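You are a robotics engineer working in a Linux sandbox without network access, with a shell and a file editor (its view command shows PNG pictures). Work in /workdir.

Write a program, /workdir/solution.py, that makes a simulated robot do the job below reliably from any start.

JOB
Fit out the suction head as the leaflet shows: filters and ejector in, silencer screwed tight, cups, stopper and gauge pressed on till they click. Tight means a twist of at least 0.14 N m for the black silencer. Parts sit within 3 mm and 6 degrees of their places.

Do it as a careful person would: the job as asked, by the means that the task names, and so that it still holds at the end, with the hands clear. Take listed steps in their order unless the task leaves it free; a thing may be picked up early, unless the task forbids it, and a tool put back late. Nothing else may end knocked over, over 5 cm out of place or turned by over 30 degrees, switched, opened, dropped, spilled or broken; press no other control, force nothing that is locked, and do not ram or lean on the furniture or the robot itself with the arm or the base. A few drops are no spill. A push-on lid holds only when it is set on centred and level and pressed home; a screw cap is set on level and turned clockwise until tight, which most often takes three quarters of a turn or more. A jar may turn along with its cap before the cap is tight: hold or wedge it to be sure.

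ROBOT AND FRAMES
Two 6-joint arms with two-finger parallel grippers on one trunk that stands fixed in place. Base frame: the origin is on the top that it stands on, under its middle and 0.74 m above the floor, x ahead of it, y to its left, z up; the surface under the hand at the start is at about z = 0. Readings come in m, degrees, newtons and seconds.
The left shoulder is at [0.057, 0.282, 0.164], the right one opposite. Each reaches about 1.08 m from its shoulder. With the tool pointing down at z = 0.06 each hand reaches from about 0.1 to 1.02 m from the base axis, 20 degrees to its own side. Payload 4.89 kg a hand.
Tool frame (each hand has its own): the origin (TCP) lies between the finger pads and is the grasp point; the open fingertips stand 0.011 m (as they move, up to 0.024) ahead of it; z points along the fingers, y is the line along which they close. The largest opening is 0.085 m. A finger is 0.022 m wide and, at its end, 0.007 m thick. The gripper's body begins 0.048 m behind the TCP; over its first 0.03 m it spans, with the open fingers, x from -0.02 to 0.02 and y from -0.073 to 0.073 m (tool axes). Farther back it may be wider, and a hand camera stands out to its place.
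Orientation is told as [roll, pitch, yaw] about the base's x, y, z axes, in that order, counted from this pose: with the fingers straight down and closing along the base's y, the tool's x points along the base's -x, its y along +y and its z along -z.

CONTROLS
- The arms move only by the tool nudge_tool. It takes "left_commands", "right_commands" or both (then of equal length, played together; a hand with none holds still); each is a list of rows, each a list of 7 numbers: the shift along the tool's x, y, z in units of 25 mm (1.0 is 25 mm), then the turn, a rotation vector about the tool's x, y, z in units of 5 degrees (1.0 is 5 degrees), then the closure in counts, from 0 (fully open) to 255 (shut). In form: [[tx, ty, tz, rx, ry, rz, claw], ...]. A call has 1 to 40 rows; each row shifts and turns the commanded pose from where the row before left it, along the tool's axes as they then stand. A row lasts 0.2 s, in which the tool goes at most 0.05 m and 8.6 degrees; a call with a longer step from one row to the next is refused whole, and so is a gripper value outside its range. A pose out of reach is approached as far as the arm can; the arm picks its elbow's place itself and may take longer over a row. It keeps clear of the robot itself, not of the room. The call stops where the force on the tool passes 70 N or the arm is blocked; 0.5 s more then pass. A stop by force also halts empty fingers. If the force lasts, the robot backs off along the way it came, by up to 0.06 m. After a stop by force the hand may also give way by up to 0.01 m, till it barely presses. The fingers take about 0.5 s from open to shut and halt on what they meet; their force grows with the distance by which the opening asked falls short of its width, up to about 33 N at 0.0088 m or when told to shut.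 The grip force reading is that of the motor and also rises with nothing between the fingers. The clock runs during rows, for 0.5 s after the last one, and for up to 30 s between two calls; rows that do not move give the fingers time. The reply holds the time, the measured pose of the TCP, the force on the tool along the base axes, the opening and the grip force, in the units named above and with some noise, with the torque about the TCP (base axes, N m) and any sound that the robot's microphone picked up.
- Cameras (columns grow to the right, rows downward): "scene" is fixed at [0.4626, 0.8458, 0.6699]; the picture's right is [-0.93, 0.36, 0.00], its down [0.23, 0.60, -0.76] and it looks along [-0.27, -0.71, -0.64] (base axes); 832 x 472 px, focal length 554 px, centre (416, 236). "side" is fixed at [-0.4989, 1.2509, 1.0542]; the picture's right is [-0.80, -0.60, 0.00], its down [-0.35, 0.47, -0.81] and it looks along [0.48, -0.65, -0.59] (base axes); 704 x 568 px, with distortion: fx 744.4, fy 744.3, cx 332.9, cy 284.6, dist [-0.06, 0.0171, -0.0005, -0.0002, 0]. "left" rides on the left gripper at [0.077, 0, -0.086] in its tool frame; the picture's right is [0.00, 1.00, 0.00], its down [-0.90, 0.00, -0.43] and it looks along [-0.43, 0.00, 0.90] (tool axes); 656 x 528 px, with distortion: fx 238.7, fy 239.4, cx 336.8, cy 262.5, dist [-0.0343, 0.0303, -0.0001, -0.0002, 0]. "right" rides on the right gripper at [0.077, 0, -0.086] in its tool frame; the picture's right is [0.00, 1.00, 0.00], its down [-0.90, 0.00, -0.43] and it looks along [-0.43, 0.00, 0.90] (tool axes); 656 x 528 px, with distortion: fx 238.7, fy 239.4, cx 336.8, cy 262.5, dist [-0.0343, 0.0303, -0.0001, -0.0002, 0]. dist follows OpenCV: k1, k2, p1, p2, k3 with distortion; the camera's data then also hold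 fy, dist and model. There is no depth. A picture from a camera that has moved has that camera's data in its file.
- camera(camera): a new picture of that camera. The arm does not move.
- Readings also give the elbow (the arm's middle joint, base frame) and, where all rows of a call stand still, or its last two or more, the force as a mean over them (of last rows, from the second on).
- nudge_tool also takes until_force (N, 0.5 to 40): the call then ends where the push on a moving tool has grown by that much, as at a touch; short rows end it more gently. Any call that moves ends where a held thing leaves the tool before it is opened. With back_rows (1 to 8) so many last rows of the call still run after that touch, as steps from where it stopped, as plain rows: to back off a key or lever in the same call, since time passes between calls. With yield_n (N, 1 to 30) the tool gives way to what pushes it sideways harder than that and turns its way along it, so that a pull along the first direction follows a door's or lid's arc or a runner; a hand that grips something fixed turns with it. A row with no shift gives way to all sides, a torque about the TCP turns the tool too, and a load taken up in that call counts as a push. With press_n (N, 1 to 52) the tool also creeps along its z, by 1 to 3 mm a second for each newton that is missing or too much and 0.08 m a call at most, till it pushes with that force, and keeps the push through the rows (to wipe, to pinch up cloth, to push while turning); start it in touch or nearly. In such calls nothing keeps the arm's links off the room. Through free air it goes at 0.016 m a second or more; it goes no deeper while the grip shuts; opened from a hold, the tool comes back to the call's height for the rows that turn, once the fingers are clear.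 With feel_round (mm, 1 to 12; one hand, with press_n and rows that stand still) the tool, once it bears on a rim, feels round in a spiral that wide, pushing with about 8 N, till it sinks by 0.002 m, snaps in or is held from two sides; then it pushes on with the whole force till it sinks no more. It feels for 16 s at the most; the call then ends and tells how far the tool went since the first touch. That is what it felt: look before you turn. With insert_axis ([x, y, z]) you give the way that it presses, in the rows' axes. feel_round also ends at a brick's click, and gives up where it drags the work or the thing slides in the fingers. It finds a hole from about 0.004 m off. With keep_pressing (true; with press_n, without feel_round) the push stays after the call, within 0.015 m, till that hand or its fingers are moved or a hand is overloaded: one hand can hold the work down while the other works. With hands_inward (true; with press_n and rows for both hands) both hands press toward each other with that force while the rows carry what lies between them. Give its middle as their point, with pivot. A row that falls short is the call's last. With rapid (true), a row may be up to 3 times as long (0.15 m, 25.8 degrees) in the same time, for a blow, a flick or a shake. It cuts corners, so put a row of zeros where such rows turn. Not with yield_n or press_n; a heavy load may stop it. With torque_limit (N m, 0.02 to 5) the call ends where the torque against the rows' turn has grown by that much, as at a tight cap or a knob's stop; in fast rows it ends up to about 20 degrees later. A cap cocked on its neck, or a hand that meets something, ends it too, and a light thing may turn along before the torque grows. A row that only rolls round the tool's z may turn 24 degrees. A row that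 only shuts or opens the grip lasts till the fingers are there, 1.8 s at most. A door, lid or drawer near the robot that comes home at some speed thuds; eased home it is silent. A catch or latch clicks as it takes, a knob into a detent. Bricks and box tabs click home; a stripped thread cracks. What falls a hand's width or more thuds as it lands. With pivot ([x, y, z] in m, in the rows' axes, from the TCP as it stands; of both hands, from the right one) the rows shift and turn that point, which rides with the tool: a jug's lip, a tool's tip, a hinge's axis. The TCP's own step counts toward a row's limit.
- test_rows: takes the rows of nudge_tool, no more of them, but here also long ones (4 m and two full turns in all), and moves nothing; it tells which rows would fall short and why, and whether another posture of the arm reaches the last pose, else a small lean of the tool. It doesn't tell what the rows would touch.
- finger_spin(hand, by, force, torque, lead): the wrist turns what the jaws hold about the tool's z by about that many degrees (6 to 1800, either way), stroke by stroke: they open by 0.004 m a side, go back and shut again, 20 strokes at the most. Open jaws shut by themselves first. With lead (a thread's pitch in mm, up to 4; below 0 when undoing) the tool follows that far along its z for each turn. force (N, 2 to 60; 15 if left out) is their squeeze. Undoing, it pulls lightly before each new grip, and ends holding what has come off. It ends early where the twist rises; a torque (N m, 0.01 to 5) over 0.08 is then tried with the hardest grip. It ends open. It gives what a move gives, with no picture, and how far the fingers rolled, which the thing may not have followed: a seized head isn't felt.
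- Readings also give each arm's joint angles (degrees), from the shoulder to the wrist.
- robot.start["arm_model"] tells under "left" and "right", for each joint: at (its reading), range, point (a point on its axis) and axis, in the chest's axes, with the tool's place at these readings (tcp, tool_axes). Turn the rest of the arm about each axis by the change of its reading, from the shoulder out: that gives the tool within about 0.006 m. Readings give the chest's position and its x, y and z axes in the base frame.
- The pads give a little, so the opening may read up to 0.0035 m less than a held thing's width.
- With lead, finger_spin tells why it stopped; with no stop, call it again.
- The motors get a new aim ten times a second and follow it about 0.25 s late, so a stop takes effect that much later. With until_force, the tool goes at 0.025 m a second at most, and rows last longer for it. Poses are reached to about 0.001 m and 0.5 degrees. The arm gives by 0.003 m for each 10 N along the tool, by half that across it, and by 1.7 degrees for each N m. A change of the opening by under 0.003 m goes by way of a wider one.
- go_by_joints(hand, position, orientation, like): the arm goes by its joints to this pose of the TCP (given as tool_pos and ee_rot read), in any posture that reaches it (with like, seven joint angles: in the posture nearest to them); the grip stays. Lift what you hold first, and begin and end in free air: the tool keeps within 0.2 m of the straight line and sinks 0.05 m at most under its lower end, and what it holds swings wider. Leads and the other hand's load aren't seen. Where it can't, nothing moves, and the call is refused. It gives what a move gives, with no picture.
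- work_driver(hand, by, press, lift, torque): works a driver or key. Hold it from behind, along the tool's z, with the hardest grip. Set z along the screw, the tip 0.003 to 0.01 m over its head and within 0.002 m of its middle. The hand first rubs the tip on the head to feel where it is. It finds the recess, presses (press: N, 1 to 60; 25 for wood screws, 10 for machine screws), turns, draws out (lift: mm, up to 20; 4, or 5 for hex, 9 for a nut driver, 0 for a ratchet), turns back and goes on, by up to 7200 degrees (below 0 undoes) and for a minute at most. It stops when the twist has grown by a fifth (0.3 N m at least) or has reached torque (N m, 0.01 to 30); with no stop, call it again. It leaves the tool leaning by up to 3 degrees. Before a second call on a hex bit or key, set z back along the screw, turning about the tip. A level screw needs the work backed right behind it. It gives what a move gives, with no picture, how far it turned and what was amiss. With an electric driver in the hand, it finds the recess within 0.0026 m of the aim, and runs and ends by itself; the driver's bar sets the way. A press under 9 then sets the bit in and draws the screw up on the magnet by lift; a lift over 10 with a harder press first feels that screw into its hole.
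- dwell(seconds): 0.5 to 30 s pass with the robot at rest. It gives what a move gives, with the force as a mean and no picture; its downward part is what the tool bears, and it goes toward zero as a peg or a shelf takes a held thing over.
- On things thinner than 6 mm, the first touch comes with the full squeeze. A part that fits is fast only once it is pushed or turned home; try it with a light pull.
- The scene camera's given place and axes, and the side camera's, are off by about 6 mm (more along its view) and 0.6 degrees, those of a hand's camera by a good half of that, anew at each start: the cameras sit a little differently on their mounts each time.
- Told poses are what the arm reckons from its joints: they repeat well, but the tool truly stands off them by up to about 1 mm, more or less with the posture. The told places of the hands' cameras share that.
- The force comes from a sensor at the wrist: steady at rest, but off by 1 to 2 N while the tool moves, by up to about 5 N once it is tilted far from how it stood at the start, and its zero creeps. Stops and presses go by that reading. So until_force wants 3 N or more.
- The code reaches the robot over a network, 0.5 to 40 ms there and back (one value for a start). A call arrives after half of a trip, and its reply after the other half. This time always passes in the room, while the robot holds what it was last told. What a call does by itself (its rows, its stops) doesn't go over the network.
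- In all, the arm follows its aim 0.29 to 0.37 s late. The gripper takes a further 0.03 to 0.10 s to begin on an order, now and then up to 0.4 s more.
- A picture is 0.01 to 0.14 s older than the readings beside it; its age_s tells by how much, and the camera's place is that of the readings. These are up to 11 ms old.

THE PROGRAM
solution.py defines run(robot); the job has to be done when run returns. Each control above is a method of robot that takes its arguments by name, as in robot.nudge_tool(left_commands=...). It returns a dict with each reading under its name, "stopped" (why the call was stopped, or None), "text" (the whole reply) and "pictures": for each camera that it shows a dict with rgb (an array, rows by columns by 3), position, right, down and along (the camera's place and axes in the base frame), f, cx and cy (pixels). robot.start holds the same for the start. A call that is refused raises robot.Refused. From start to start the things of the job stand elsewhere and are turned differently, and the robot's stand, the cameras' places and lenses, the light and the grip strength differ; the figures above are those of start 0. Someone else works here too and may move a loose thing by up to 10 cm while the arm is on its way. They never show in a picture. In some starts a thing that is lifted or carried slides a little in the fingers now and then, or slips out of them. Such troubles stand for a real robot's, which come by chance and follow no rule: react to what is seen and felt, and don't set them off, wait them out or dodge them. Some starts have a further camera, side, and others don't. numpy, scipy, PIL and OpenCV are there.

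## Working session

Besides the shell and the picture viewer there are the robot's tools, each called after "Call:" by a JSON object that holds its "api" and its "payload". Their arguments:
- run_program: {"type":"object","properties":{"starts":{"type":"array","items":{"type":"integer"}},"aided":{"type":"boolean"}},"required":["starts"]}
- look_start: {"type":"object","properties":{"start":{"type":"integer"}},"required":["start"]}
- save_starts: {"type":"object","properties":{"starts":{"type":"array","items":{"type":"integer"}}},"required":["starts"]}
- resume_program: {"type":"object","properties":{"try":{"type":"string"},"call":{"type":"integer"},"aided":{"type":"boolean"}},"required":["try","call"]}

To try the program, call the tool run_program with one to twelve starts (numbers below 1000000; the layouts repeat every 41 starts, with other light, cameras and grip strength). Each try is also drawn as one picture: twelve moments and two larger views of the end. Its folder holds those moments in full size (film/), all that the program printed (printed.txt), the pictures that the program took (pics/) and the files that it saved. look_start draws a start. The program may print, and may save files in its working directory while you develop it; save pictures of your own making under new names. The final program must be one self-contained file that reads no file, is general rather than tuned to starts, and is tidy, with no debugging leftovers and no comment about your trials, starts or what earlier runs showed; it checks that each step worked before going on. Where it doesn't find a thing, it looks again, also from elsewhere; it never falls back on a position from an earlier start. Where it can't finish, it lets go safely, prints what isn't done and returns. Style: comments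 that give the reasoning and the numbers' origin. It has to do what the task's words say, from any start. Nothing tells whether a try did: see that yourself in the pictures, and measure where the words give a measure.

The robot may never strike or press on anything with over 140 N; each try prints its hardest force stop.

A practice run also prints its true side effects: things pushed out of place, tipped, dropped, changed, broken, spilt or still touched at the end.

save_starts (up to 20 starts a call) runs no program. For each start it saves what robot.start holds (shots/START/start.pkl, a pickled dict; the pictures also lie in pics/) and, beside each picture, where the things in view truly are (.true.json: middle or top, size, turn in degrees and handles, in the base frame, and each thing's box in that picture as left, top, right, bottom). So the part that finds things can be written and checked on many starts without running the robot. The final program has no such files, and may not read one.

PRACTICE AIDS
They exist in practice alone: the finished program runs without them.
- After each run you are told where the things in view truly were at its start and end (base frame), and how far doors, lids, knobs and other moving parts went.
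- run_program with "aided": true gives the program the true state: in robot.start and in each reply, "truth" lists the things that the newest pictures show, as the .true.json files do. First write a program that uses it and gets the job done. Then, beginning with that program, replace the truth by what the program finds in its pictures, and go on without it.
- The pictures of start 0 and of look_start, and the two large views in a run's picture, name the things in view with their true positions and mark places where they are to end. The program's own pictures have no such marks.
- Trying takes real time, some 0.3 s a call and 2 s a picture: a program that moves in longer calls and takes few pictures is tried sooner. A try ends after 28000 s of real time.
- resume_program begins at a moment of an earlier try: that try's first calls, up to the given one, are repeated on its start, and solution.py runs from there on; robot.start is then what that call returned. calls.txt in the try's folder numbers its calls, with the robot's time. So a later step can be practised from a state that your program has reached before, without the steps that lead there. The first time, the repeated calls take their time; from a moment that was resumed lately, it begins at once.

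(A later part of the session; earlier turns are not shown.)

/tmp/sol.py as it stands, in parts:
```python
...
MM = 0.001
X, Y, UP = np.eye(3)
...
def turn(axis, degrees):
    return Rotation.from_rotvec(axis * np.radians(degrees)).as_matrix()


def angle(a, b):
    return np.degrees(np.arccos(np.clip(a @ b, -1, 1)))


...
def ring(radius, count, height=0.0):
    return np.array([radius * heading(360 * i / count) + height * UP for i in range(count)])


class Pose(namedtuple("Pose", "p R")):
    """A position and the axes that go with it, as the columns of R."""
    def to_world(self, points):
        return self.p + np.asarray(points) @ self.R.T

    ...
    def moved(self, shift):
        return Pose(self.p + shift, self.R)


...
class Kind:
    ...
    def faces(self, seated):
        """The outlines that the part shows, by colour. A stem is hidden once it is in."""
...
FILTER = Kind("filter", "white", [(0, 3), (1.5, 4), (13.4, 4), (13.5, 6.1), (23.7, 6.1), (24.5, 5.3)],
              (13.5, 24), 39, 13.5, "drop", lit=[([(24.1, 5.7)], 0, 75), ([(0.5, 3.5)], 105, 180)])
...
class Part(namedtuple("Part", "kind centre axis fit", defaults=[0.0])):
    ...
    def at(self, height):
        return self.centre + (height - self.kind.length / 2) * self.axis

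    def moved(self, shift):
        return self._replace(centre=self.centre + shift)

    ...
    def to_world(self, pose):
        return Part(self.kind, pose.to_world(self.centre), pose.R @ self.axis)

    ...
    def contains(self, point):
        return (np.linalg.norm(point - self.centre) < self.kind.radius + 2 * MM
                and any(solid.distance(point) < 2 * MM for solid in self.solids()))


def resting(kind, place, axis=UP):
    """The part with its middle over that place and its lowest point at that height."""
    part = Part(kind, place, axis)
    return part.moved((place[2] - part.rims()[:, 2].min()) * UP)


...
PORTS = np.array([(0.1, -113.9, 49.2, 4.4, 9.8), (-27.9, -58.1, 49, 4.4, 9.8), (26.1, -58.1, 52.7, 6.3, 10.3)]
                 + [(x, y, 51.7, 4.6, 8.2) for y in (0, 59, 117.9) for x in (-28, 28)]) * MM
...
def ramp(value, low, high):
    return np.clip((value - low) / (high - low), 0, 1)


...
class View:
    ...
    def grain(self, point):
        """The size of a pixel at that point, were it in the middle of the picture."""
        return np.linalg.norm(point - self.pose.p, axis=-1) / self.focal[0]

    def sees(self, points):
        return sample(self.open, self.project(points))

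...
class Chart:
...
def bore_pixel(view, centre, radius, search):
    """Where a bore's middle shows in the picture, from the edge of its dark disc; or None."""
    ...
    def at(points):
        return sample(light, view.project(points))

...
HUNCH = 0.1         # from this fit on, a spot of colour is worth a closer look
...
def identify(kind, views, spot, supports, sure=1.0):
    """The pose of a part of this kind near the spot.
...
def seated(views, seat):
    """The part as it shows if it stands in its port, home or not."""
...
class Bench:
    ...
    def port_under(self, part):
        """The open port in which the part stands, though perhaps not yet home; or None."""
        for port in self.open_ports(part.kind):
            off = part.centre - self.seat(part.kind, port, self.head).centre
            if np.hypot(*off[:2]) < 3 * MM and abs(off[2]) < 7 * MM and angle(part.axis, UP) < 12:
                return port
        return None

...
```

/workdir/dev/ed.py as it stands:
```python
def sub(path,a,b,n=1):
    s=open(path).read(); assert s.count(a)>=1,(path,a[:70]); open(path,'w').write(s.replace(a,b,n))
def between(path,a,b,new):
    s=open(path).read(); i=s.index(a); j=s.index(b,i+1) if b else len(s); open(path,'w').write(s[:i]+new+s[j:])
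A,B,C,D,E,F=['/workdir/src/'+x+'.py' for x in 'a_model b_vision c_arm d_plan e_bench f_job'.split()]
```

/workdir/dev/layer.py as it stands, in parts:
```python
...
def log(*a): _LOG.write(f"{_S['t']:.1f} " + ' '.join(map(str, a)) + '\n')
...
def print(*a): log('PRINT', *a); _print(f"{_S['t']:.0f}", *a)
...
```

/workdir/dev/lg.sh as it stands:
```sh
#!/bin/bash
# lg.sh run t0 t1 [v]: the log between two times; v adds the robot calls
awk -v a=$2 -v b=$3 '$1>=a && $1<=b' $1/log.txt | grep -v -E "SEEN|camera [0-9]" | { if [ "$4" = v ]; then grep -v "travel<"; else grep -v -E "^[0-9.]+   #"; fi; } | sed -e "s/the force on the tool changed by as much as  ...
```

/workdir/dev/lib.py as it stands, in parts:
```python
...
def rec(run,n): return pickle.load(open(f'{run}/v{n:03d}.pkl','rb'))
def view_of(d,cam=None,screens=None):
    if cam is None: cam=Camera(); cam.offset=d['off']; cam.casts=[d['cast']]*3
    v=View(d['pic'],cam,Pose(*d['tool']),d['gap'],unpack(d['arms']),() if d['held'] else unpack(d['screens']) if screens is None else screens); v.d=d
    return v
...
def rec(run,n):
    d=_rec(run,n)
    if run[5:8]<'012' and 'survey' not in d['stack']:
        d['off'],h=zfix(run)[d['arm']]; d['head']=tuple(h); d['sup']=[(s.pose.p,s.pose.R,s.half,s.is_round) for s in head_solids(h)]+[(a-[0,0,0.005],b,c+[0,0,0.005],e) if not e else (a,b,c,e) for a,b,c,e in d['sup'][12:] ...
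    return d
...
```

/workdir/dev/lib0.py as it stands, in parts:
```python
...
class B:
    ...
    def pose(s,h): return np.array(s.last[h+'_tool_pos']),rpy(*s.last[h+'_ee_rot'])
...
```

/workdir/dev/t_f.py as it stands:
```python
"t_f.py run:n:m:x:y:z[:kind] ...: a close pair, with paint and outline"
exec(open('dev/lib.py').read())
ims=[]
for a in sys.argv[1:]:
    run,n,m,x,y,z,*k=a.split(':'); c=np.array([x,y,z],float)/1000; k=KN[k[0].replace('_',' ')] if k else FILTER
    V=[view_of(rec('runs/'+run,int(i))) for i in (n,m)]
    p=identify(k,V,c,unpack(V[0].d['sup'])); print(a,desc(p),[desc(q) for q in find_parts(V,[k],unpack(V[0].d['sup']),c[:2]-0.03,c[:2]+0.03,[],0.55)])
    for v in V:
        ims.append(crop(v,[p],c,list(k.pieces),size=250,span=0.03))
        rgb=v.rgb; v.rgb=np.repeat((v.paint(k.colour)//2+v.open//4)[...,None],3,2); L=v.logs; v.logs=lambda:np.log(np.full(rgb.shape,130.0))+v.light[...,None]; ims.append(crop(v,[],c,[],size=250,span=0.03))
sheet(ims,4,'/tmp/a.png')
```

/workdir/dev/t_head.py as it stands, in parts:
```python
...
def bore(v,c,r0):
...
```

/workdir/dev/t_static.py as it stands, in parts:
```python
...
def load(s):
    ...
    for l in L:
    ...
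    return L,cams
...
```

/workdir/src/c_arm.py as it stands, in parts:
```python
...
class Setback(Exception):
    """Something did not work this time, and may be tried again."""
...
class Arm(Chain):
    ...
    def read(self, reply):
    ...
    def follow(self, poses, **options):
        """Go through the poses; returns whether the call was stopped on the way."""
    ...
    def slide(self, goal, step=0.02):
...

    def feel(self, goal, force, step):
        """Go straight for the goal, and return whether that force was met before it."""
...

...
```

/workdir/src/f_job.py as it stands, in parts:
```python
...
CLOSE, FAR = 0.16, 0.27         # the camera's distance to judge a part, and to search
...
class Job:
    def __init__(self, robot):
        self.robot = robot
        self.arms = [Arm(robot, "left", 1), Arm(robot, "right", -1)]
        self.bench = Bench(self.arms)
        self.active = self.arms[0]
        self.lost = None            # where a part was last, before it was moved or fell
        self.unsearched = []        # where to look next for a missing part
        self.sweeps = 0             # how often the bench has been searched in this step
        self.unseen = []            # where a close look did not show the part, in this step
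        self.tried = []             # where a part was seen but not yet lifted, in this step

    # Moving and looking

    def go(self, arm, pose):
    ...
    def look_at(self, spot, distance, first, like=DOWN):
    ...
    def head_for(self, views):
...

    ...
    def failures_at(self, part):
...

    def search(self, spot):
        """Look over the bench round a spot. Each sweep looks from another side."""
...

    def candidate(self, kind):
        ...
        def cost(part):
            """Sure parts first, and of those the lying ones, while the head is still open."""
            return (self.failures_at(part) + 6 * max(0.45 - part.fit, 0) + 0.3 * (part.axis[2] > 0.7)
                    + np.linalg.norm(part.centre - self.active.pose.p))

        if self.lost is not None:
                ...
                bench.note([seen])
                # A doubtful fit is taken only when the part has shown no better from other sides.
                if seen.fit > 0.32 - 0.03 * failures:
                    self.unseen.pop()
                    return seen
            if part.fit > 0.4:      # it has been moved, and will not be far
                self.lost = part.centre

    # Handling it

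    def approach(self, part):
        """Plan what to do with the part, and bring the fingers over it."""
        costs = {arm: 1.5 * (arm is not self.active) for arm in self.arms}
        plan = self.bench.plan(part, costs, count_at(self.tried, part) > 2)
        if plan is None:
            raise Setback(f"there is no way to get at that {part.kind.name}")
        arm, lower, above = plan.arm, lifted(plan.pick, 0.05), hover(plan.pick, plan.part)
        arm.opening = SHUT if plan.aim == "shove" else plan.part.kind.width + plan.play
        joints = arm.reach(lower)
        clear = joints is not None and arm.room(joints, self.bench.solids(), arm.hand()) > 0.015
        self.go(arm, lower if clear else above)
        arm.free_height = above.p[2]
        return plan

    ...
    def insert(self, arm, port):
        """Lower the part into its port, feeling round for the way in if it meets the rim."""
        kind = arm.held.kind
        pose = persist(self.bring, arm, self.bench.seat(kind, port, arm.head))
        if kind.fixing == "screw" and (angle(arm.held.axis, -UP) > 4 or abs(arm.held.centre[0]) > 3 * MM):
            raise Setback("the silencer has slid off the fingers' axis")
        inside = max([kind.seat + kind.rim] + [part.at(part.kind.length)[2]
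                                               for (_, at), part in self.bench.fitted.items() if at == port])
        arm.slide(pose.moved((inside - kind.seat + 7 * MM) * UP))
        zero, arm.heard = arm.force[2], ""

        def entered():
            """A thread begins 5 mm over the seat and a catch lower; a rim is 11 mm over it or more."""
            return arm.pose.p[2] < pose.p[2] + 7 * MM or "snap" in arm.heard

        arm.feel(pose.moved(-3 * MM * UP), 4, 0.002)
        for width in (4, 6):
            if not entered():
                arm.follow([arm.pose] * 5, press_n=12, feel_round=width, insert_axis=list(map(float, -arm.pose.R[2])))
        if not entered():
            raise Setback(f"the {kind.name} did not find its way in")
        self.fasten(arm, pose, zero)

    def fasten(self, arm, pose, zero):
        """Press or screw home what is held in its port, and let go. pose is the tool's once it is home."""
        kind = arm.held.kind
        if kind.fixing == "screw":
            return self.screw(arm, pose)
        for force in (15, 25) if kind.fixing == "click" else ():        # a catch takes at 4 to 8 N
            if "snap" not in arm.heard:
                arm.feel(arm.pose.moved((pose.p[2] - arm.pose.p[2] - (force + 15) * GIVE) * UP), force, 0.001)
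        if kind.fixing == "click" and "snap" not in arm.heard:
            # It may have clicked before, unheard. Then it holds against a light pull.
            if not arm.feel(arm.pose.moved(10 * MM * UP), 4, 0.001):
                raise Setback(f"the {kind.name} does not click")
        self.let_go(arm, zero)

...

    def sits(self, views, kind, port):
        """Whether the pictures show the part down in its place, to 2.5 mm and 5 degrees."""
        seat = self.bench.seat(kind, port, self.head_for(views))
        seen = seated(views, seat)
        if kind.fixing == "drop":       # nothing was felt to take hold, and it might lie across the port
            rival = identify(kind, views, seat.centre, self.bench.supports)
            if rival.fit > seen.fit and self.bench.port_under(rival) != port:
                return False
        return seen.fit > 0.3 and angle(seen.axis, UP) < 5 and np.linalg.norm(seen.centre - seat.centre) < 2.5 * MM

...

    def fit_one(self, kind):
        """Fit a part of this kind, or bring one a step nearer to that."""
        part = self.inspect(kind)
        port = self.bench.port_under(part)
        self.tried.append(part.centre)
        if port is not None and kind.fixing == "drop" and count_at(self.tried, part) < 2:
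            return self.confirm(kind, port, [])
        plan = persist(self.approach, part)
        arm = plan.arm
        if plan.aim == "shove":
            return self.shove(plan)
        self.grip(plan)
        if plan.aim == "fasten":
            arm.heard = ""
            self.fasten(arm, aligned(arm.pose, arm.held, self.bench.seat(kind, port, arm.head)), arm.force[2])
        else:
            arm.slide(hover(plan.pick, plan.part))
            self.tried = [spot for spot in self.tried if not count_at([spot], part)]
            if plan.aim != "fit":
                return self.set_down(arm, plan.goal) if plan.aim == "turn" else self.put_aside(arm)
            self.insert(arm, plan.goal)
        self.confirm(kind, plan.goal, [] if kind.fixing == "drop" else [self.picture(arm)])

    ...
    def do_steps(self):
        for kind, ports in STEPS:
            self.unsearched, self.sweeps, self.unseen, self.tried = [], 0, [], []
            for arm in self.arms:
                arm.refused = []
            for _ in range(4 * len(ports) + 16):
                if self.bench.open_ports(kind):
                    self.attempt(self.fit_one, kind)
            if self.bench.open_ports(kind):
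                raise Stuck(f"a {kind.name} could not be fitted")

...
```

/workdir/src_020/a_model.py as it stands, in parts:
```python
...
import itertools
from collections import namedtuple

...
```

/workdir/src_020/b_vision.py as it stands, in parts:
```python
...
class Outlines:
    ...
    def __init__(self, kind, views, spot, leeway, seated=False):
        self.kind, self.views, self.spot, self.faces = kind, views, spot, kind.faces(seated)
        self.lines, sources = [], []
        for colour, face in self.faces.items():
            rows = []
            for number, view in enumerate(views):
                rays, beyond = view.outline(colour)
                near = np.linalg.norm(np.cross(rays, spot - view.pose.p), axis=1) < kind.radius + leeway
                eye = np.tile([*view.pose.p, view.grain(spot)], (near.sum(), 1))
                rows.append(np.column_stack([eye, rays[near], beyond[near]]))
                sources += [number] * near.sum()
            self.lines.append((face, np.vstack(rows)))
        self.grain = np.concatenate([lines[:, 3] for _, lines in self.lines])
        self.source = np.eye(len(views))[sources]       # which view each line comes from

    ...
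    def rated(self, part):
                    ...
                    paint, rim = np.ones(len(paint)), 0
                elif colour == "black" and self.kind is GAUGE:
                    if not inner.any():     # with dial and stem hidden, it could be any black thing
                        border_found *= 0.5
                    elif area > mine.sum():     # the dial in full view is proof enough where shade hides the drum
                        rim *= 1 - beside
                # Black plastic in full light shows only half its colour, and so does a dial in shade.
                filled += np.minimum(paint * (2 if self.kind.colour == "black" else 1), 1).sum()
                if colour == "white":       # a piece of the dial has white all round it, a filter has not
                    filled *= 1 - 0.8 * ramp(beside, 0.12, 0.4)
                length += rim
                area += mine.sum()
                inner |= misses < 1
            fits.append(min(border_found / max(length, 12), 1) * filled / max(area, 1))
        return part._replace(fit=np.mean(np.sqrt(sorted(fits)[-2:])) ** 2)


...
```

```bash
cd /workdir; W=170 dev/lg.sh runs/021_start47 130 530; echo; W=170 dev/lg.sh runs/021_start44 380 545; echo; W=170 dev/lg.sh runs/021_start49 340 495; echo;  W=170 dev/lg.sh runs/021_start50 410 700
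```

```text
133.5 INSP filter (270.3,149.0,12.2) T0 h0 f0.63 err(-0.7,0.0,0.3) trueT0
133.5 PLAN left fit cost2.1 lean0 hold(0.0,0.0,28.0) play14 tilt0 goal 3
147.3 PRINT Setback: the filter slipped out of the fingers.
151.9 CAND filter (379.2,143.2,12.2) T0 h0 f0.45
164.1 INSP filter (379.2,143.2,12.2) T0 h0 f0.55 err(0.2,-0.8,0.3) trueT0
164.1 PLAN left fit cost2.1 lean0 hold(0.0,0.0,28.0) play14 tilt0 goal 3
176.3 HOLD filter was err(-0.0,0.4,-0.0) trueT0 T0 gap12.4
192.9 SITS True 3 2 filter (156.5,96.1,50.8) T1 h-138 f0.72 vs seat (-0.4,0.4,-0.4) seat err(-0.1,-0.3,0.3) trueT0
192.9 CAND filter (229.3,-285.6,18.3) T0 h0 f0.79
201.5 INSP filter (229.5,-285.6,18.3) T0 h0 f0.60 err(0.5,-0.6,0.3) trueT0
201.5 PLAN right fit cost3.7 lean15 hold(2.3,0.0,27.8) play14 tilt15 goal 4
223.1 HOLD filter was err(0.5,-0.4,0.6) trueT0 T0 gap12.0
232.9 SITS True 4 2 filter (213.2,94.3,51.0) T1 h106 f0.59 vs seat (-0.1,-0.5,-0.2) seat err(0.3,-1.1,0.3) trueT0
232.9 CAND filter (369.6,-331.1,12.2) T0 h0 f0.59
242.8 INSP filter (369.9,-330.7,12.2) T0 h0 f0.55 err(-0.1,-0.7,0.3) trueT0
242.8 PLAN right fit cost3.8 lean-15 hold(-2.3,0.0,27.8) play14 tilt15 goal 5
258.5 HOLD filter was err(0.7,0.2,0.2) trueT1 T0 gap12.4
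276.9 SITS True 5 2 filter (157.1,154.3,51.9) T1 h174 f0.53 vs seat (-0.5,0.3,0.6) seat err(0.5,-2.0,0.3) trueT0
276.9 CAND filter (249.6,-40.5,12.2) T0 h0 f0.40
281.2 INSP filter (249.7,-40.5,12.2) T0 h0 f0.49 err(0.7,-1.5,0.3) trueT0
281.2 PLAN right fit cost2.5 lean0 hold(0.0,0.0,28.0) play14 tilt0 goal 6
301.9 HOLD filter was err(0.3,-0.7,0.6) trueT0 T0 gap12.4
312.7 SITS False 6 2 filter (213.6,153.5,51.6) T3 h165 f0.20 vs seat (0.1,-0.4,0.3) seat err(0.5,-1.1,0.3) trueT0
312.7 PRINT Setback: the filter does not sit in its place.
312.7 CAND filter (271.3,148.1,12.2) T0 h0 f0.60
326.4 INSP filter (270.9,149.2,12.2) T0 h0 f0.57 err(-0.1,0.2,0.3) trueT0
326.4 PLAN left fit cost2.0 lean0 hold(0.0,0.0,28.0) play14 tilt0 goal 6
348.4 HOLD filter was err(-0.7,-0.1,-0.1) trueT0 T0 gap12.0
385.2 PRINT Setback: the filter did not find its way in.
389.4 HOLD filter was err(-0.6,0.1,0.2) trueT1 T0 gap12.0
398.1 CAND filter (300.0,200.0,12.2) T0 h0 f1.00
401.4 INSP filter (300.3,199.5,12.2) T0 h0 f0.62 err(0.3,-0.5,0.3) trueT0
401.4 PLAN left fit cost2.0 lean0 hold(0.0,0.0,28.0) play14 tilt0 goal 6
417.0 HOLD filter was err(0.0,-0.3,0.6) trueT0 T0 gap12.0
453.8 PRINT Setback: the filter did not find its way in.
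457.9 HOLD filter was err(0.1,0.1,-0.0) trueT1 T0 gap12.0
466.5 CAND filter (300.0,200.0,12.2) T0 h0 f1.00
469.9 INSP filter (300.0,199.8,12.2) T0 h0 f0.62 err(0.0,-0.2,0.3) trueT0
469.9 PLAN left fit cost2.0 lean0 hold(0.0,0.0,28.0) play14 tilt0 goal 6
486.5 HOLD filter was err(0.8,-0.5,0.3) trueT0 T0 gap12.0
523.4 PRINT Setback: the filter did not find its way in.
527.5 HOLD filter was err(0.7,0.1,-0.4) trueT2 T0 gap12.0

390.7 INSP small cup (207.2,354.5,16.8) T0 h0 f0.48 err(0.2,0.5,-0.2) trueT0
390.7 PLAN left fit cost1.9 lean-30 hold(3.3,0.0,21.8) play14 tilt30 goal 5
406.7 HOLD small cup kept f0.62 was err(-0.0,-0.5,-0.2) trueT0 T0 seen err(-0.5,0.3,0.4) T4 gap26.4
413.6 FAULT let go small cup
416.1 PRINT Setback: injected.
416.1 CAND small cup (488.0,321.1,16.8) T0 h0 f0.77
420.7 INSP small cup (487.9,321.9,16.8) T0 h0 f0.81 err(0.9,-0.1,-0.2) trueT0
420.7 PLAN left fit cost0.4 lean0 hold(0.0,0.0,22.7) play14 tilt0 goal 5
431.4 HOLD small cup kept f0.59 was err(0.8,-0.9,0.4) trueT0 T0 seen err(2.1,-1.7,-1.8) T4 gap26.0
468.0 PRINT Setback: the small cup did not find its way in.
471.9 HOLD small cup kept f0.83 was err(0.4,-0.4,-0.2) trueT0 T0 seen err(0.7,-0.4,-0.3) T0 gap26.0
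480.8 CAND small cup (420.0,120.0,16.8) T0 h0 f1.00
483.9 INSP small cup (420.4,120.2,16.8) T0 h0 f0.78 err(1.4,0.2,-0.2) trueT0
483.9 PLAN left fit cost0.4 lean0 hold(0.0,0.0,22.7) play14 tilt0 goal 5
499.8 HOLD small cup kept f0.58 was err(1.0,-0.3,0.5) trueT1 T0 seen err(1.5,-0.2,-1.1) T3 gap26.0
536.3 PRINT Setback: the small cup did not find its way in.
540.1 HOLD small cup kept f0.83 was err(1.4,-0.4,-0.1) trueT1 T0 seen err(1.6,-0.0,-0.6) T1 gap26.0

342.4 SITS True 8 2 filter (313.4,265.0,51.7) T1 h77 f0.64 vs seat (-0.0,0.4,0.5) seat err(0.4,0.6,0.3) trueT0
342.4 CAND small cup (404.2,361.0,22.1) T0 h0 f0.85
346.5 INSP small cup (404.6,361.2,22.4) T0 h0 f0.79 err(0.6,0.2,-0.6) trueT0
346.5 PLAN left fit cost0.3 lean0 hold(0.0,0.0,22.7) play14 tilt0 goal 5
359.2 HOLD small cup kept f0.75 was err(0.6,0.2,0.1) trueT1 T0 seen err(1.4,0.8,0.1) T1 gap26.3
367.4 FAULT let go small cup
370.0 PRINT Setback: injected.
370.0 CAND small cup (461.8,305.9,16.8) T0 h0 f0.93
374.0 INSP small cup (461.7,306.0,16.8) T0 h0 f0.66 err(0.7,1.0,-0.2) trueT0
374.0 PLAN left fit cost0.3 lean0 hold(0.0,0.0,22.7) play14 tilt0 goal 5
386.9 HOLD small cup kept f0.57 was err(0.2,-0.3,0.6) trueT1 T0 seen err(0.1,-0.0,0.4) T6 gap26.3
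423.5 PRINT Setback: the small cup did not find its way in.
427.6 HOLD small cup kept f0.81 was err(2.0,-0.7,-4.7) trueT3 T0 seen err(1.5,0.1,-1.0) T4 gap25.9
437.3 CAND small cup (420.0,100.0,16.8) T0 h0 f1.00
440.5 INSP small cup (417.8,100.8,16.8) T0 h0 f0.76 err(0.8,0.8,-0.2) trueT0
440.5 PLAN left fit cost0.3 lean0 hold(0.0,0.0,22.7) play14 tilt0 goal 5
455.7 HOLD small cup kept f0.52 was err(0.7,0.4,0.2) trueT1 T0 seen err(0.6,0.7,-0.3) T7 gap25.9
492.4 PRINT Setback: the small cup did not find its way in.

427.3 HOLD small cup kept f0.65 was err(-0.2,0.9,-0.4) trueT2 T0 seen err(-5.0,-0.5,-5.6) T15 gap26.3
435.8 FAULT let go small cup
438.6 PRINT Setback: injected.
438.6 CAND small cup (177.8,267.0,16.8) T0 h0 f0.61
445.5 INSP small cup (178.0,267.0,16.8) T0 h0 f0.61 err(-0.0,-0.0,-0.2) trueT0
445.5 PLAN left fit cost0.8 lean-15 hold(1.7,0.0,22.5) play14 tilt15 goal 5
465.1 HOLD small cup kept f0.80 was err(0.5,-0.1,0.7) trueT1 T0 seen err(1.6,-0.2,-0.4) T1 gap25.9
476.3 SITS True 5 1 small cup (207.1,55.3,57.6) T1 h110 f0.92 vs seat (-0.1,-0.5,-0.2) seat err(0.2,0.7,-0.2) trueT0
483.1 CAND small cup (263.2,55.5,57.2) T1 h-171 f0.63
490.3 INSP small cup (263.3,55.2,57.2) T1 h42 f0.76 err(0.3,0.2,-0.8) trueT0
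490.3 PLAN left fasten cost0.4 lean0 hold(0.0,0.0,22.7) play14 tilt0 goal 6
512.7 SITS True 6 1 small cup (263.2,55.6,58.0) T1 h104 f0.95 vs seat (-0.0,-0.1,0.2) seat err(0.2,0.7,-0.2) trueT0
512.7 CAND large cup (446.9,313.1,16.4) T87 h-2 f0.68
519.1 INSP large cup (447.2,313.9,16.4) T87 h-1 f0.69 err(-0.8,0.9,0.4) trueT85
519.1 PLAN left fit cost4.4 lean-60 hold(5.8,0.0,22.1) play14 tilt27 goal 3
538.0 HOLD large cup kept f0.00 was err(-0.6,-0.2,0.2) trueT2 T0 seen err(-0.6,-0.2,0.2) T0 gap34.4
546.2 FAULT let go large cup
549.5 PRINT Setback: injected.
549.5 CAND large cup (343.2,144.8,16.8) T0 h0 f0.80
557.5 INSP large cup (344.0,144.5,16.8) T0 h0 f0.86 err(0.0,0.5,-0.2) trueT0
557.5 PLAN left fit cost0.4 lean0 hold(0.0,0.0,22.0) play14 tilt0 goal 3
591.1 HOLD large cup kept f0.62 was err(-0.2,-0.6,-0.3) trueT0 T0 seen err(-0.2,-0.7,-0.8) T1 gap34.4
628.0 PRINT Setback: the large cup did not find its way in.
632.1 HOLD large cup kept f0.84 was err(0.3,-0.3,-0.6) trueT1 T0 seen err(0.6,-0.3,-0.8) T1 gap34.0
641.5 CAND large cup (340.0,0.0,16.8) T0 h0 f1.00
644.9 INSP large cup (339.7,0.1,16.8) T0 h0 f0.86 err(0.7,0.1,-0.2) trueT0
644.9 PLAN left fit cost0.5 lean0 hold(0.0,0.0,22.0) play14 tilt0 goal 3
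660.6 HOLD large cup kept f0.60 was err(0.1,0.1,0.6) trueT0 T0 seen err(0.1,0.2,-0.0) T1 gap34.0
697.5 PRINT Setback: the large cup did not find its way in.
```

```bash
cd /workdir; export OMP_NUM_THREADS=1; grep -E "^3[01][0-9]\.[0-9] .*camera" runs/021_start47/log.txt;  W=200 dev/lg.sh runs/021_start47 301 313 v; W=220 dev/lg.sh runs/021_start47 348 386 v; grep -h "SITS" runs/01[6-9]_*/log.txt runs/02*/log.txt | grep -E "filter" | awk '{print $3,$10}' | sort | uniq -c | sort -k3,3 | head -24 | tr '\n' ';'; cat dev/show.py
```

```text
301.9   #224 camera 47
311.1   #231 camera 48
312.7   #234 camera 49
301.9 HOLD filter was err(0.3,-0.7,0.6) trueT0 T0 gap12.4
303.6   #225 slide<insert r n5  (213.8,154.2,100.0) [0.0, -0.4, 75.2] F [0.1, 0.9, 0.4] gap12.4   
306.8   #226 feel<insert<do_steps r n14 {'until_force': 4} (213.7,154.6,78.9) [0.1, 0.2, 75.2] F [-0.3, 0.7, 1.2] gap12.4 row13 TOUCH
307.9   #227 set_fingers<let_go<fasten<fasten<insert r n1  (213.7,154.6,78.8) [0.1, 0.2, 75.2] F [-0.8, 0.8, 0.8] gap19.6   
309.7   #228 slide<let_go<fasten<fasten r n6  (213.5,154.0,139.7) [0.1, 0.2, 75.2] F [0.1, 0.8, -0.7] gap19.6   
312.7 SITS False 6 2 filter (213.6,153.5,51.6) T3 h165 f0.20 vs seat (0.1,-0.4,0.3) seat err(0.5,-1.1,0.3) trueT0
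312.7 PRINT Setback: the filter does not sit in its place.
312.7 CAND filter (271.3,148.1,12.2) T0 h0 f0.60
348.4 HOLD filter was err(-0.7,-0.1,-0.1) trueT0 T0 gap12.0
350.1   #251 slide<insert l n5  (213.7,154.5,103.0) [-0.3, -0.4, -29.9] F [-1.3, 0.7, 9.5] gap12.0   
351.2   #252 feel<insert<do_steps l n15 {'until_force': 4} (214.0,154.2,103.2) [-0.3, -0.4, -29.9] F [-0.7, 0.2, 1.5] gap12.0 row3 TOUCH
368.4   #253 insert<do_steps l n5 {'press_n': 12, 'feel_round': 4} (214.2,155.5,103.1) [-0.5, -0.2, -29.5] F [-1.8, 0.4, 6.5] gap12.0  {'the left tool went since the first touch': [0.0007, 0.0012, -0.0001]} 
385.2   #254 insert<do_steps l n5 {'press_n': 12, 'feel_round': 6} (208.5,156.5,103.1) [-0.5, -0.5, -30.0] F [0.4, -1.5, 6.3] gap12.0  {'the left tool went since the first touch': [-0.0059, 0.0011, 0.0]} 
385.2 PRINT Setback: the filter did not find its way in.
      1 False f0.20;      1 True f0.39;      1 True f0.45;      2 True f0.46;      2 True f0.47;      1 True f0.48;      1 True f0.49;      3 True f0.50;      3 True f0.51;      1 True f0.52;      1 False f0.53;      3 True f0.53;      3 True f0.54;      2 True f0.55;      5 True f0.56;      3 True f0.57;      3 True f0.58;      4 True f0.59;      6 True f0.60;     11 True f0.61;      9 True f0.62;     17 True f0.63;      1 False f0.64;     15 True f0.64;def crop(v,parts,centre,colours,size=240,span=0.03,seated=False):
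    "picture round centre with the outline points (red) and each part's silhouette"
    c=v.project(centre); r=span/v.grain(centre); k=size/(2*r)
    M=np.array([[k,0,size/2-k*c[0]],[0,k,size/2-k*c[1]]])
    im=cv2.warpAffine(np.clip(v.rgb[...,::-1]*(130/np.exp(np.median(v.logs()[...,1]-v.light))),0,255).astype(np.uint8),M,(size,size),flags=cv2.INTER_CUBIC)
    px=(grid(np.arange(size),np.arange(size))[:,::-1]-M[:,2])/k; rays=v.rays(px)
    for p,col in zip(parts,[(0,255,0),(255,255,0),(255,0,255)]):
        if p is None: continue
        for face in p.kind.faces(seated).values():
            m=(face.miss(p.centre[None],p.axis[None],v.pose.p[None],rays)[0]<0).reshape(size,size).astype(np.uint8)
            im[(m-cv2.erode(m,np.ones((3,3),np.uint8)))>0]=col
    for colour in colours:
        rays,_=v.outline(colour)
        for q in v.project(v.pose.p+rays)*k+M[:,2]:
            if 0<=q[0]<size and 0<=q[1]<size: cv2.circle(im,tuple(q.astype(int)),1,(0,0,255),-1)
    return im
def sheet(ims,n,path):
    ims=ims+[np.zeros_like(ims[0])]*(-len(ims)%n)
    cv2.imwrite(path,np.vstack([np.hstack(ims[i:i+n]) for i in range(0,len(ims),n)]))
```

```bash
cd /workdir; export OMP_NUM_THREADS=1; python dev/t_f.py 021_start47:48:49:213.5:154.5:51 021_start47:48:49:157:155:51
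```

```text
021_start47:48:49:213.5:154.5:51 filter (214.2,154.3,51.3) T9 h-152 f0.11 ['filter (214.2,154.3,51.3) T9 h-152 f0.10', 'filter (220.0,165.0,41.2) T90 h-14 f0.08', 'filter (244.9,129.6,84.3) T123 h116 f0.03', 'filter (240.9,156.0,84.3) T44 h-29 f0.01', 'filter (170.8,131.0,61.3) T81 h68 f0.01']
021_start47:48:49:157:155:51 filter (157.5,153.1,52.3) T6 h120 f0.05 ['filter (146.5,171.7,26.8) T14 h-106 f0.08', 'filter (157.1,153.0,52.3) T6 h103 f0.05', 'filter (146.7,117.4,40.8) T80 h-86 f0.03']
```

View /tmp/a.png

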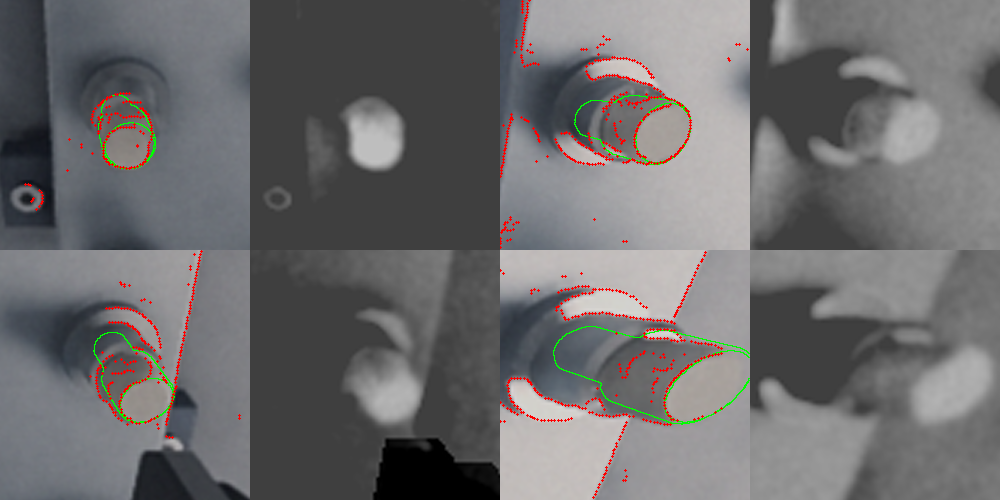

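```bash
cd /workdir; export OMP_NUM_THREADS=1; python - <<'E'
exec(open('dev/ed.py').read())
sub(B,'''        self.kind, self.views, self.spot, self.faces = kind, views, spot, kind.faces(seated)
''','''        self.kind, self.views, self.seated, self.faces = kind, views, seated, kind.faces(seated)
''')
sub(B,'''                if colour == "white":       # a piece of the dial has white all round it, a filter has not
                    filled *= 1 - 0.8 * ramp(beside, 0.12, 0.4)
''','''                if colour == "white" and not self.seated:       # a piece of the dial has white all round it
                    filled *= 1 - 0.8 * ramp(beside, 0.12, 0.4)
''')
E
grep -n "\.spot" src/*.py; cat > dev/t_seat.py <<'E'
"t_seat.py half: seated fits of filled and empty filter ports in the confirming pairs"
exec(open('dev/lib.py').read())
out=[]
runs=sorted(glob.glob('runs/01[6-9]_*')+glob.glob('runs/02*_*'))
for run in runs[int(sys.argv[1])::2]:
    n=20; cnt=0
    while os.path.exists(f'{run}/v{n+1:03d}.pkl') and cnt<8:
        d=rec(run,n)
        if any(f[0]=='small cup' for f in d['fitted']): break
        if 'confirm' in d['stack'] and 'confirm' in rec(run,n+1)['stack']:
            e=rec(run,n+1); V=[view_of(d),view_of(e)]; head=Pose(*d['head']); cnt+=1
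            T=[t for t in (d['truth'] or [])+(e['truth'] or []) if t['name']=='white filter']
            for port in range(3,9):
                seat=resting(FILTER,head.to_world([*PORTS[port,:2],FILTER.seat]))
                if min(v.sees(seat.centre+ring(0.012,4)).min() for v in V)<1 or max(v.grain(seat.centre) for v in V)>0.85*MM: continue
                full=any(np.linalg.norm(seat.centre-t['centre'])<0.004 for t in T) or ('filter',port) in d['fitted']
                s=seated(V,seat); bore=[bore_pixel(v,head.to_world(PORTS[port,:3]),PORTS[port,3],2*MM) is not None for v in V]
                out.append((full,round(s.fit,2),round(np.linalg.norm(s.centre-seat.centre)*1000,1),round(angle(s.axis,UP)),sum(bore),run[5:],n,port))
            n+=1
        n+=1
pickle.dump(out,open(f'/tmp/s{sys.argv[1]}.pkl','wb'))
E
time (python dev/t_seat.py 0 & python dev/t_seat.py 1; wait); python - <<'E'
import pickle,numpy as np
L=sum([pickle.load(open(f'/tmp/s{i}.pkl','rb')) for i in (0,1)],[])
F=sorted(l for l in L if l[0]); E=sorted(l for l in L if not l[0])
print(len(F),np.percentile([l[1] for l in F],[1,5,25,50])); [print(*l) for l in F[:10]]
print('off>2.5 or tilt>5:',[l for l in F if l[2]>2.5 or l[3]>=5]); print('bores seen in full:',np.bincount([l[4] for l in F]))
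print(len(E),np.percentile([l[1] for l in E],[50,75,95,99])); [print(*l) for l in E[::-1][:10]]; print('bores seen in empty:',np.bincount([l[4] for l in E]))
E
```

```text
532 [0.3331 0.4255 0.53   0.59  ]
True 0.2 1.3 2 0 021_start47 48 5
True 0.3 0.5 3 0 021_start47 48 6
True 0.32 1.2 2 0 017_start29 36 3
True 0.33 0.5 2 0 018_start2 46 5
True 0.33 1.2 0 0 017_start18 70 7
True 0.33 1.3 2 0 018_start2 56 7
True 0.34 1.0 2 0 017_start29 56 7
True 0.34 1.1 0 0 017_start18 46 5
True 0.36 0.5 1 0 017_start18 36 3
True 0.37 0.2 2 0 018_start19 56 7
off>2.5 or tilt>5: [(True, np.float64(0.59), np.float64(2.8), 1, 0, '020_start56', 60, 7)]
bores seen in full: [525   7]
248 [0.04 0.06 0.09 0.1 ]
False 0.14 2.4 1 2 016_start3 53 8
False 0.1 4.6 0 2 020_start69 41 6
False 0.1 2.8 2 2 021_start44 51 8
False 0.1 2.5 1 2 017_start16 51 8
False 0.1 1.4 0 2 019_start23 46 8
False 0.09 7.1 0 2 016_start10 44 6
False 0.09 5.4 2 2 016_start15 50 6
False 0.09 4.3 1 2 020_start70 51 8
False 0.09 3.3 1 2 017_start11 55 8
False 0.09 3.1 1 2 019_start22 41 6
bores seen in empty: [  0   0 248]
real	0m49.532s
user	1m32.458s
sys	0m3.476s
```

```bash
cd /workdir; export OMP_NUM_THREADS=1; python - <<'E'
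import glob,re,collections,numpy as np
H=collections.defaultdict(list)
for f in sorted(glob.glob('runs/01[6-9]_*/log.txt')+glob.glob('runs/02*/log.txt')):
    L=open(f).read().split('\n'); kind=None
    for i,l in enumerate(L):
        m=re.search(r'HOLD (filter|small cup|large cup|ejector|silencer|stopper|gauge)',l)
        if m: kind=m.group(1)
        if ' feel<insert' in l and 'slide<insert' in L[i-1]:
            z0=float(re.search(r'\(([^)]*)\)',L[i-1].split('n',1)[1]).group(1).split(',')[2]); z1=float(re.search(r'\} \(([^)]*)\)',l).group(1).split(',')[2])
            H[kind].append((round(z0-z1),'R' if 'feel_round' in L[i+1] else '', '021' in f))
for k,v in H.items(): print(k,sorted(collections.Counter((a,b) for a,b,c in v).items()))
E
W=200 dev/lg.sh runs/021_start49 1368 1450 v | cut -c1-190;  W=220 dev/lg.sh runs/021_start50 591 630 v
```

```text
filter [((0, 'R'), 32), ((7, 'R'), 9), ((8, 'R'), 31), ((9, 'R'), 52), ((10, 'R'), 29), ((11, 'R'), 2), ((13, 'R'), 1), ((14, ''), 2), ((15, ''), 4), ((18, ''), 4), ((19, ''), 1), ((20, ''), 40), ((21, ''), 54), ((22, ''), 2)]
small cup [((0, 'R'), 45), ((17, 'R'), 1), ((18, 'R'), 3), ((19, 'R'), 11), ((20, 'R'), 16), ((21, 'R'), 2), ((23, ''), 1), ((23, 'R'), 1), ((29, ''), 18), ((30, ''), 17), ((31, ''), 1)]
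large cup [((0, 'R'), 31), ((9, 'R'), 1), ((10, 'R'), 1), ((11, 'R'), 1), ((17, 'R'), 1), ((18, 'R'), 1), ((19, 'R'), 9), ((20, 'R'), 35), ((21, 'R'), 8), ((23, ''), 1), ((24, ''), 1), ((28, ''), 2), ((29, ''), 32), ((30, ''), 39), ((31, ''), 1)]
ejector [((8, 'R'), 3), ((9, 'R'), 9), ((10, 'R'), 6), ((11, 'R'), 1), ((13, 'R'), 1), ((24, ''), 1), ((25, ''), 10), ((26, ''), 2)]
silencer [((26, 'R'), 4), ((27, 'R'), 8), ((28, 'R'), 8), ((29, 'R'), 1), ((32, ''), 1), ((33, ''), 3), ((34, ''), 8)]
stopper [((8, 'R'), 1), ((9, 'R'), 3), ((10, 'R'), 6), ((17, ''), 1), ((18, ''), 4), ((19, ''), 18)]
gauge [((7, 'R'), 1), ((8, 'R'), 5), ((9, 'R'), 2), ((10, 'R'), 9), ((11, 'R'), 5), ((12, ''), 1), ((13, ''), 1), ((18, ''), 2), ((19, ''), 5), ((20, ''), 2)]
1369.4   #658 insert<do_steps l n5 {'press_n': 12, 'feel_round': 6} (265.6,202.6,110.5) [0.5, 0.0, 0.8] F [-0.9, 5.2, 6.0] gap25.9  {'the left tool went since the first touch': [0.0051, -0.0
1369.4 PRINT Setback: the small cup did not find its way in.
1371.4   #659 feel<recover<do_steps l n7 {'until_force': 20} (265.0,201.6,137.5) [0.5, 0.0, 0.8] F [-0.1, 0.6, -0.9] gap25.9   
1373.7 HOLD small cup TAKEN f0.87 was err(3.1,-1.2,-4.5) trueT8 T0 seen err(1.2,0.3,-1.3) T9 gap25.9
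1375.7   #663 slide<set_down<put_aside<recover l n6  (423.2,98.7,59.6) [0.0, -3.1, -30.1] F [-0.7, 1.6, 0.0] gap0.0   
1376.4   #664 feel<set_down<put_aside<recover l n6 {'until_force': 3} (423.4,98.7,59.1) [0.0, -3.1, -30.1] F [0.1, 0.9, -0.4] gap0.0 row2 the held thing left the tool; the commanded pose is 
1377.4   #665 set_fingers<let_go<set_down<put_aside<recover l n1  (423.4,98.7,59.0) [0.0, -3.1, -30.1] F [-0.2, 0.9, -0.3] gap8.1   
1379.2   #666 slide<let_go<set_down<put_aside l n6  (423.2,98.5,134.5) [0.0, -3.1, -30.1] F [0.0, 1.5, -0.5] gap8.1   
1379.2 CAND small cup (420.0,100.0,16.8) T0 h0 f1.00
1391.2 CAND small cup (472.4,121.1,12.3) T86 h11 f0.71
1404.1 INSP small cup (472.6,121.2,12.3) T86 h11 f0.62 err(0.6,1.2,0.3) trueT86
1404.1 PLAN left fit cost9.0 lean-60 hold(-1.2,0.0,22.8) play14 tilt29 goal 5
1409.7   #687 feel<descend<grip l n12 {'until_force': 5} (479.4,130.9,43.9) [-16.4, 24.6, 3.3] F [-0.8, 2.1, -1.5] gap41.1 row11 TOUCH
1409.7 PRINT Setback: the fingers could not get down to the part.
1414.3   #688 feel<recover<do_steps l n20 {'until_force': 20} (475.6,154.6,133.6) [-16.4, 24.7, 3.3] F [-0.5, 1.7, -1.9] gap41.1   
1414.3 CAND small cup (472.6,121.2,12.3) T86 h11 f0.62
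1420.1 INSP small cup (472.3,121.0,12.3) T86 h11 f0.55 err(0.3,1.0,0.3) trueT86
1420.1 PLAN left turn cost0.6 lean-90 hold(6.7,0.0,21.0) play14 tilt4 goal small cup (440.0,100.0,12.3) T86 h0 f0.00
1428.3   #697 feel<descend<grip l n11 {'until_force': 5} (477.3,122.1,33.4) [0.1, -4.2, 11.0] F [-0.4, 0.5, 0.1] gap41.1   
1429.3   #698 set_fingers<grip<do_steps l n1  (477.3,122.1,33.4) [0.1, -4.2, 11.0] F [-0.3, 1.0, 0.0] gap26.6   
1431.5   #699 slide<do_steps l n8  (476.4,122.3,133.9) [0.1, -4.2, 11.0] F [-0.5, 0.4, -1.3] gap26.6   
1433.0 HOLD small cup kept f0.46 was err(0.2,0.9,-0.6) trueT85 T86 seen err(0.6,0.7,-0.6) T89 gap26.6
1435.0   #703 slide<set_down l n6  (445.6,99.8,58.9) [0.0, -3.6, -0.4] F [-0.4, 0.8, -0.1] gap26.6   
1436.8   #704 feel<set_down<do_steps l n6 {'until_force': 3} (445.5,99.9,39.2) [0.1, -3.6, 0.1] F [-0.5, 1.1, -0.3] gap26.6   
1438.6   #705 feel<set_down<do_steps l n9 {'until_force': 3} (445.8,99.8,33.0) [0.0, -3.7, 0.1] F [-0.4, 0.7, 0.1] gap26.6 row6 TOUCH
1440.0   #706 set_fingers<let_go<set_down l n1  (445.7,99.8,32.9) [0.0, -3.7, 0.1] F [-0.6, 0.5, -0.4] gap33.7   
1442.2   #707 slide<let_go<set_down l n8  (444.8,99.9,133.1) [-0.1, -3.9, 0.1] F [0.0, 0.9, -0.8] gap33.7   
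1442.2 CAND small cup (440.0,100.0,12.3) T86 h0 f1.00
1447.2 INSP small cup (439.9,100.5,12.3) T86 h1 f0.64 err(-0.1,0.5,0.3) trueT86
1447.2 PLAN left fit cost4.2 lean-60 hold(5.8,0.0,24.3) play14 tilt26 goal 5
591.1 HOLD large cup kept f0.62 was err(-0.2,-0.6,-0.3) trueT0 T0 seen err(-0.2,-0.7,-0.8) T1 gap34.4
592.8   #339 slide<insert l n4  (207.8,-4.0,112.8) [0.1, 0.2, -60.1] F [-1.3, 2.9, 10.6] gap34.4   
593.8   #340 feel<insert<do_steps l n19 {'until_force': 4} (207.8,-4.0,112.9) [0.2, 0.2, -60.0] F [-0.3, 0.0, 1.5] gap34.4 row2 TOUCH
611.1   #341 insert<do_steps l n5 {'press_n': 12, 'feel_round': 4} (207.5,-4.4,112.5) [0.2, 0.0, -58.9] F [1.1, -0.4, 7.8] gap34.0  {'the left tool went since the first touch': [-0.0003, -0.0003, -0.0003]} 
628.0   #342 insert<do_steps l n5 {'press_n': 12, 'feel_round': 6} (205.0,-8.3,112.2) [0.5, -0.4, -57.9] F [5.7, -2.3, 7.0] gap34.0  {'the left tool went since the first touch': [-0.0027, -0.0042, -0.0003]} 
628.0 PRINT Setback: the large cup did not find its way in.
```

```bash
cd /workdir; export OMP_NUM_THREADS=1; python - <<'E'
exec(open('dev/ed.py').read())
sub(A,'from collections import namedtuple','from collections import Counter, namedtuple')
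sub(F,'''        self.tried = []             # where a part was seen but not yet lifted, in this step
''','''        self.tried = []             # where a part was seen but not yet lifted, in this step
        self.doubted = None         # the port at which a fitting was broken off
        self.looks = Counter()      # how often each kind has been looked for in each port
''')
sub(F,'''            """Sure parts first, and of those the lying ones, while the head is still open."""
            return (self.failures_at(part) + 6 * max(0.45 - part.fit, 0) + 0.3 * (part.axis[2] > 0.7)
                    + np.linalg.norm(part.centre - self.active.pose.p))
''','''            """Any in a port first, then sure ones, and of those the lying ones, while the head is still open."""
            return (self.failures_at(part) + 6 * max(0.45 - part.fit, 0) + 0.3 * (part.axis[2] > 0.7)
                    + np.linalg.norm(part.centre - self.active.pose.p) + 3 * (self.bench.port_under(part) is None))
''')
sub(F,'''        if plan is None:
            raise Setback(''','''        if plan is None:
            self.forgive()
            raise Setback(''')
sub(F,'''    # Handling it

''','''    # Handling it

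    def forgive(self):
        """Allow the poses that have failed once more."""
        for arm in self.arms:
            arm.refused = []

''')
sub(F,'''            self.unsearched, self.sweeps, self.unseen, self.tried = [], 0, [], []
            for arm in self.arms:
                arm.refused = []
''','''            self.unsearched, self.sweeps, self.unseen, self.tried, self.doubted = [], 0, [], [], None
            self.forgive()
''')
between(F,'''        inside = max([kind.seat + kind.rim] +''','''    def fasten(''','''        tops = [part.at(part.kind.length)[2] for (_, at), part in self.bench.fitted.items() if at == port]
        # It goes by feel from over where another of its kind would reach, should one be in the port.
        arm.slide(pose.moved((kind.length + 7 * MM) * UP))
        zero, arm.heard, self.doubted = arm.force[2], "", port

        def entered():
            """A thread begins 5 mm over the seat and a catch lower; a rim is 11 mm over it or more."""
            return arm.pose.p[2] < pose.p[2] + 7 * MM or "snap" in arm.heard

        arm.feel(pose.moved(-3 * MM * UP), 4, 0.002)
        if kind.seat + arm.pose.p[2] - pose.p[2] > max([kind.seat + kind.rim] + tops) + 5 * MM:
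            arm.refused.append(pose)
            raise Setback(f"something is in the {kind.name}'s way")
        for width in (4, 6):
            if not entered():
                arm.follow([arm.pose] * 5, press_n=12, feel_round=width, insert_axis=list(map(float, -arm.pose.R[2])))
        if not entered():
            arm.refused.append(pose)
            raise Setback(f"the {kind.name} did not find its way in")
        self.fasten(arm, pose, zero)

''')
between(F,'''    def sits(self''','''    def fit_one(''','''    # Checking it

    def look_at_port(self, kind, port):
        """Each time from another side, and keeping clear of what may be in it."""
        bench, seat = self.bench, self.bench.seat(kind, port, self.bench.head)
        like = turn(UP, 70 * self.looks[kind, port]) @ self.active.pose.R
        self.looks[kind, port] += 1
        bench.fitted[kind, port] = seat
        try:
            return self.look_at(seat.centre, CLOSE, self.active, like)
        finally:
            del bench.fitted[kind, port]

    def sits(self, views, kind, port):
        """Whether the pictures show the part down in its place, to 2.5 mm and 5 degrees."""
        head = self.head_for(views)
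        seat, least = self.bench.seat(kind, port, head), 0.3
        seen = seated(views, seat)
        if kind.fixing == "drop":       # nothing was felt to take hold, and it might lie across the port
            rival = identify(kind, views, seat.centre, self.bench.supports)
            if rival.fit > seen.fit and self.bench.port_under(rival) != port:
                return False
            # Against sunlit metal a filter hardly shows, but it does hide the dark bore.
            if all(bore_pixel(view, head.to_world(PORTS[port, :3]), PORTS[port, 3], 2 * MM) is None for view in views):
                least = 1.5 * HUNCH
        return seen.fit > least and angle(seen.axis, UP) < 5 and np.linalg.norm(seen.centre - seat.centre) < 2.5 * MM

    def settle(self, kind, port, views, fast):
        """Enter the part as fitted if it is fast and the views show it home; returns whether it is."""
        bench, seat = self.bench, self.bench.seat(kind, port, self.bench.head)
        if not (fast and self.sits(views, kind, port)):
            return False
        bench.fitted[kind, port] = seat
        bench.loose = [part for part in bench.loose if not seat.contains(part.centre)]
        return True

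    def confirm(self, kind, port, views):
        pass

''')
E
sed -n '/# Checking it/,/def recover/p' src/f_job.py | tail -32
```

```text
            return False
        bench.fitted[kind, port] = seat
        bench.loose = [part for part in bench.loose if not seat.contains(part.centre)]
        return True

    def confirm(self, kind, port, views):
        pass

    def fit_one(self, kind):
        """Fit a part of this kind, or bring one a step nearer to that."""
        part = self.inspect(kind)
        port = self.bench.port_under(part)
        self.tried.append(part.centre)
        if port is not None and kind.fixing == "drop" and count_at(self.tried, part) < 2:
            return self.confirm(kind, port, [])
        plan = persist(self.approach, part)
        arm = plan.arm
        if plan.aim == "shove":
            return self.shove(plan)
        self.grip(plan)
        if plan.aim == "fasten":
            arm.heard = ""
            self.fasten(arm, aligned(arm.pose, arm.held, self.bench.seat(kind, port, arm.head)), arm.force[2])
        else:
            arm.slide(hover(plan.pick, plan.part))
            self.tried = [spot for spot in self.tried if not count_at([spot], part)]
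            if plan.aim != "fit":
                return self.set_down(arm, plan.goal) if plan.aim == "turn" else self.put_aside(arm)
            self.insert(arm, plan.goal)
        self.confirm(kind, plan.goal, [] if kind.fixing == "drop" else [self.picture(arm)])

    def recover(self):
```

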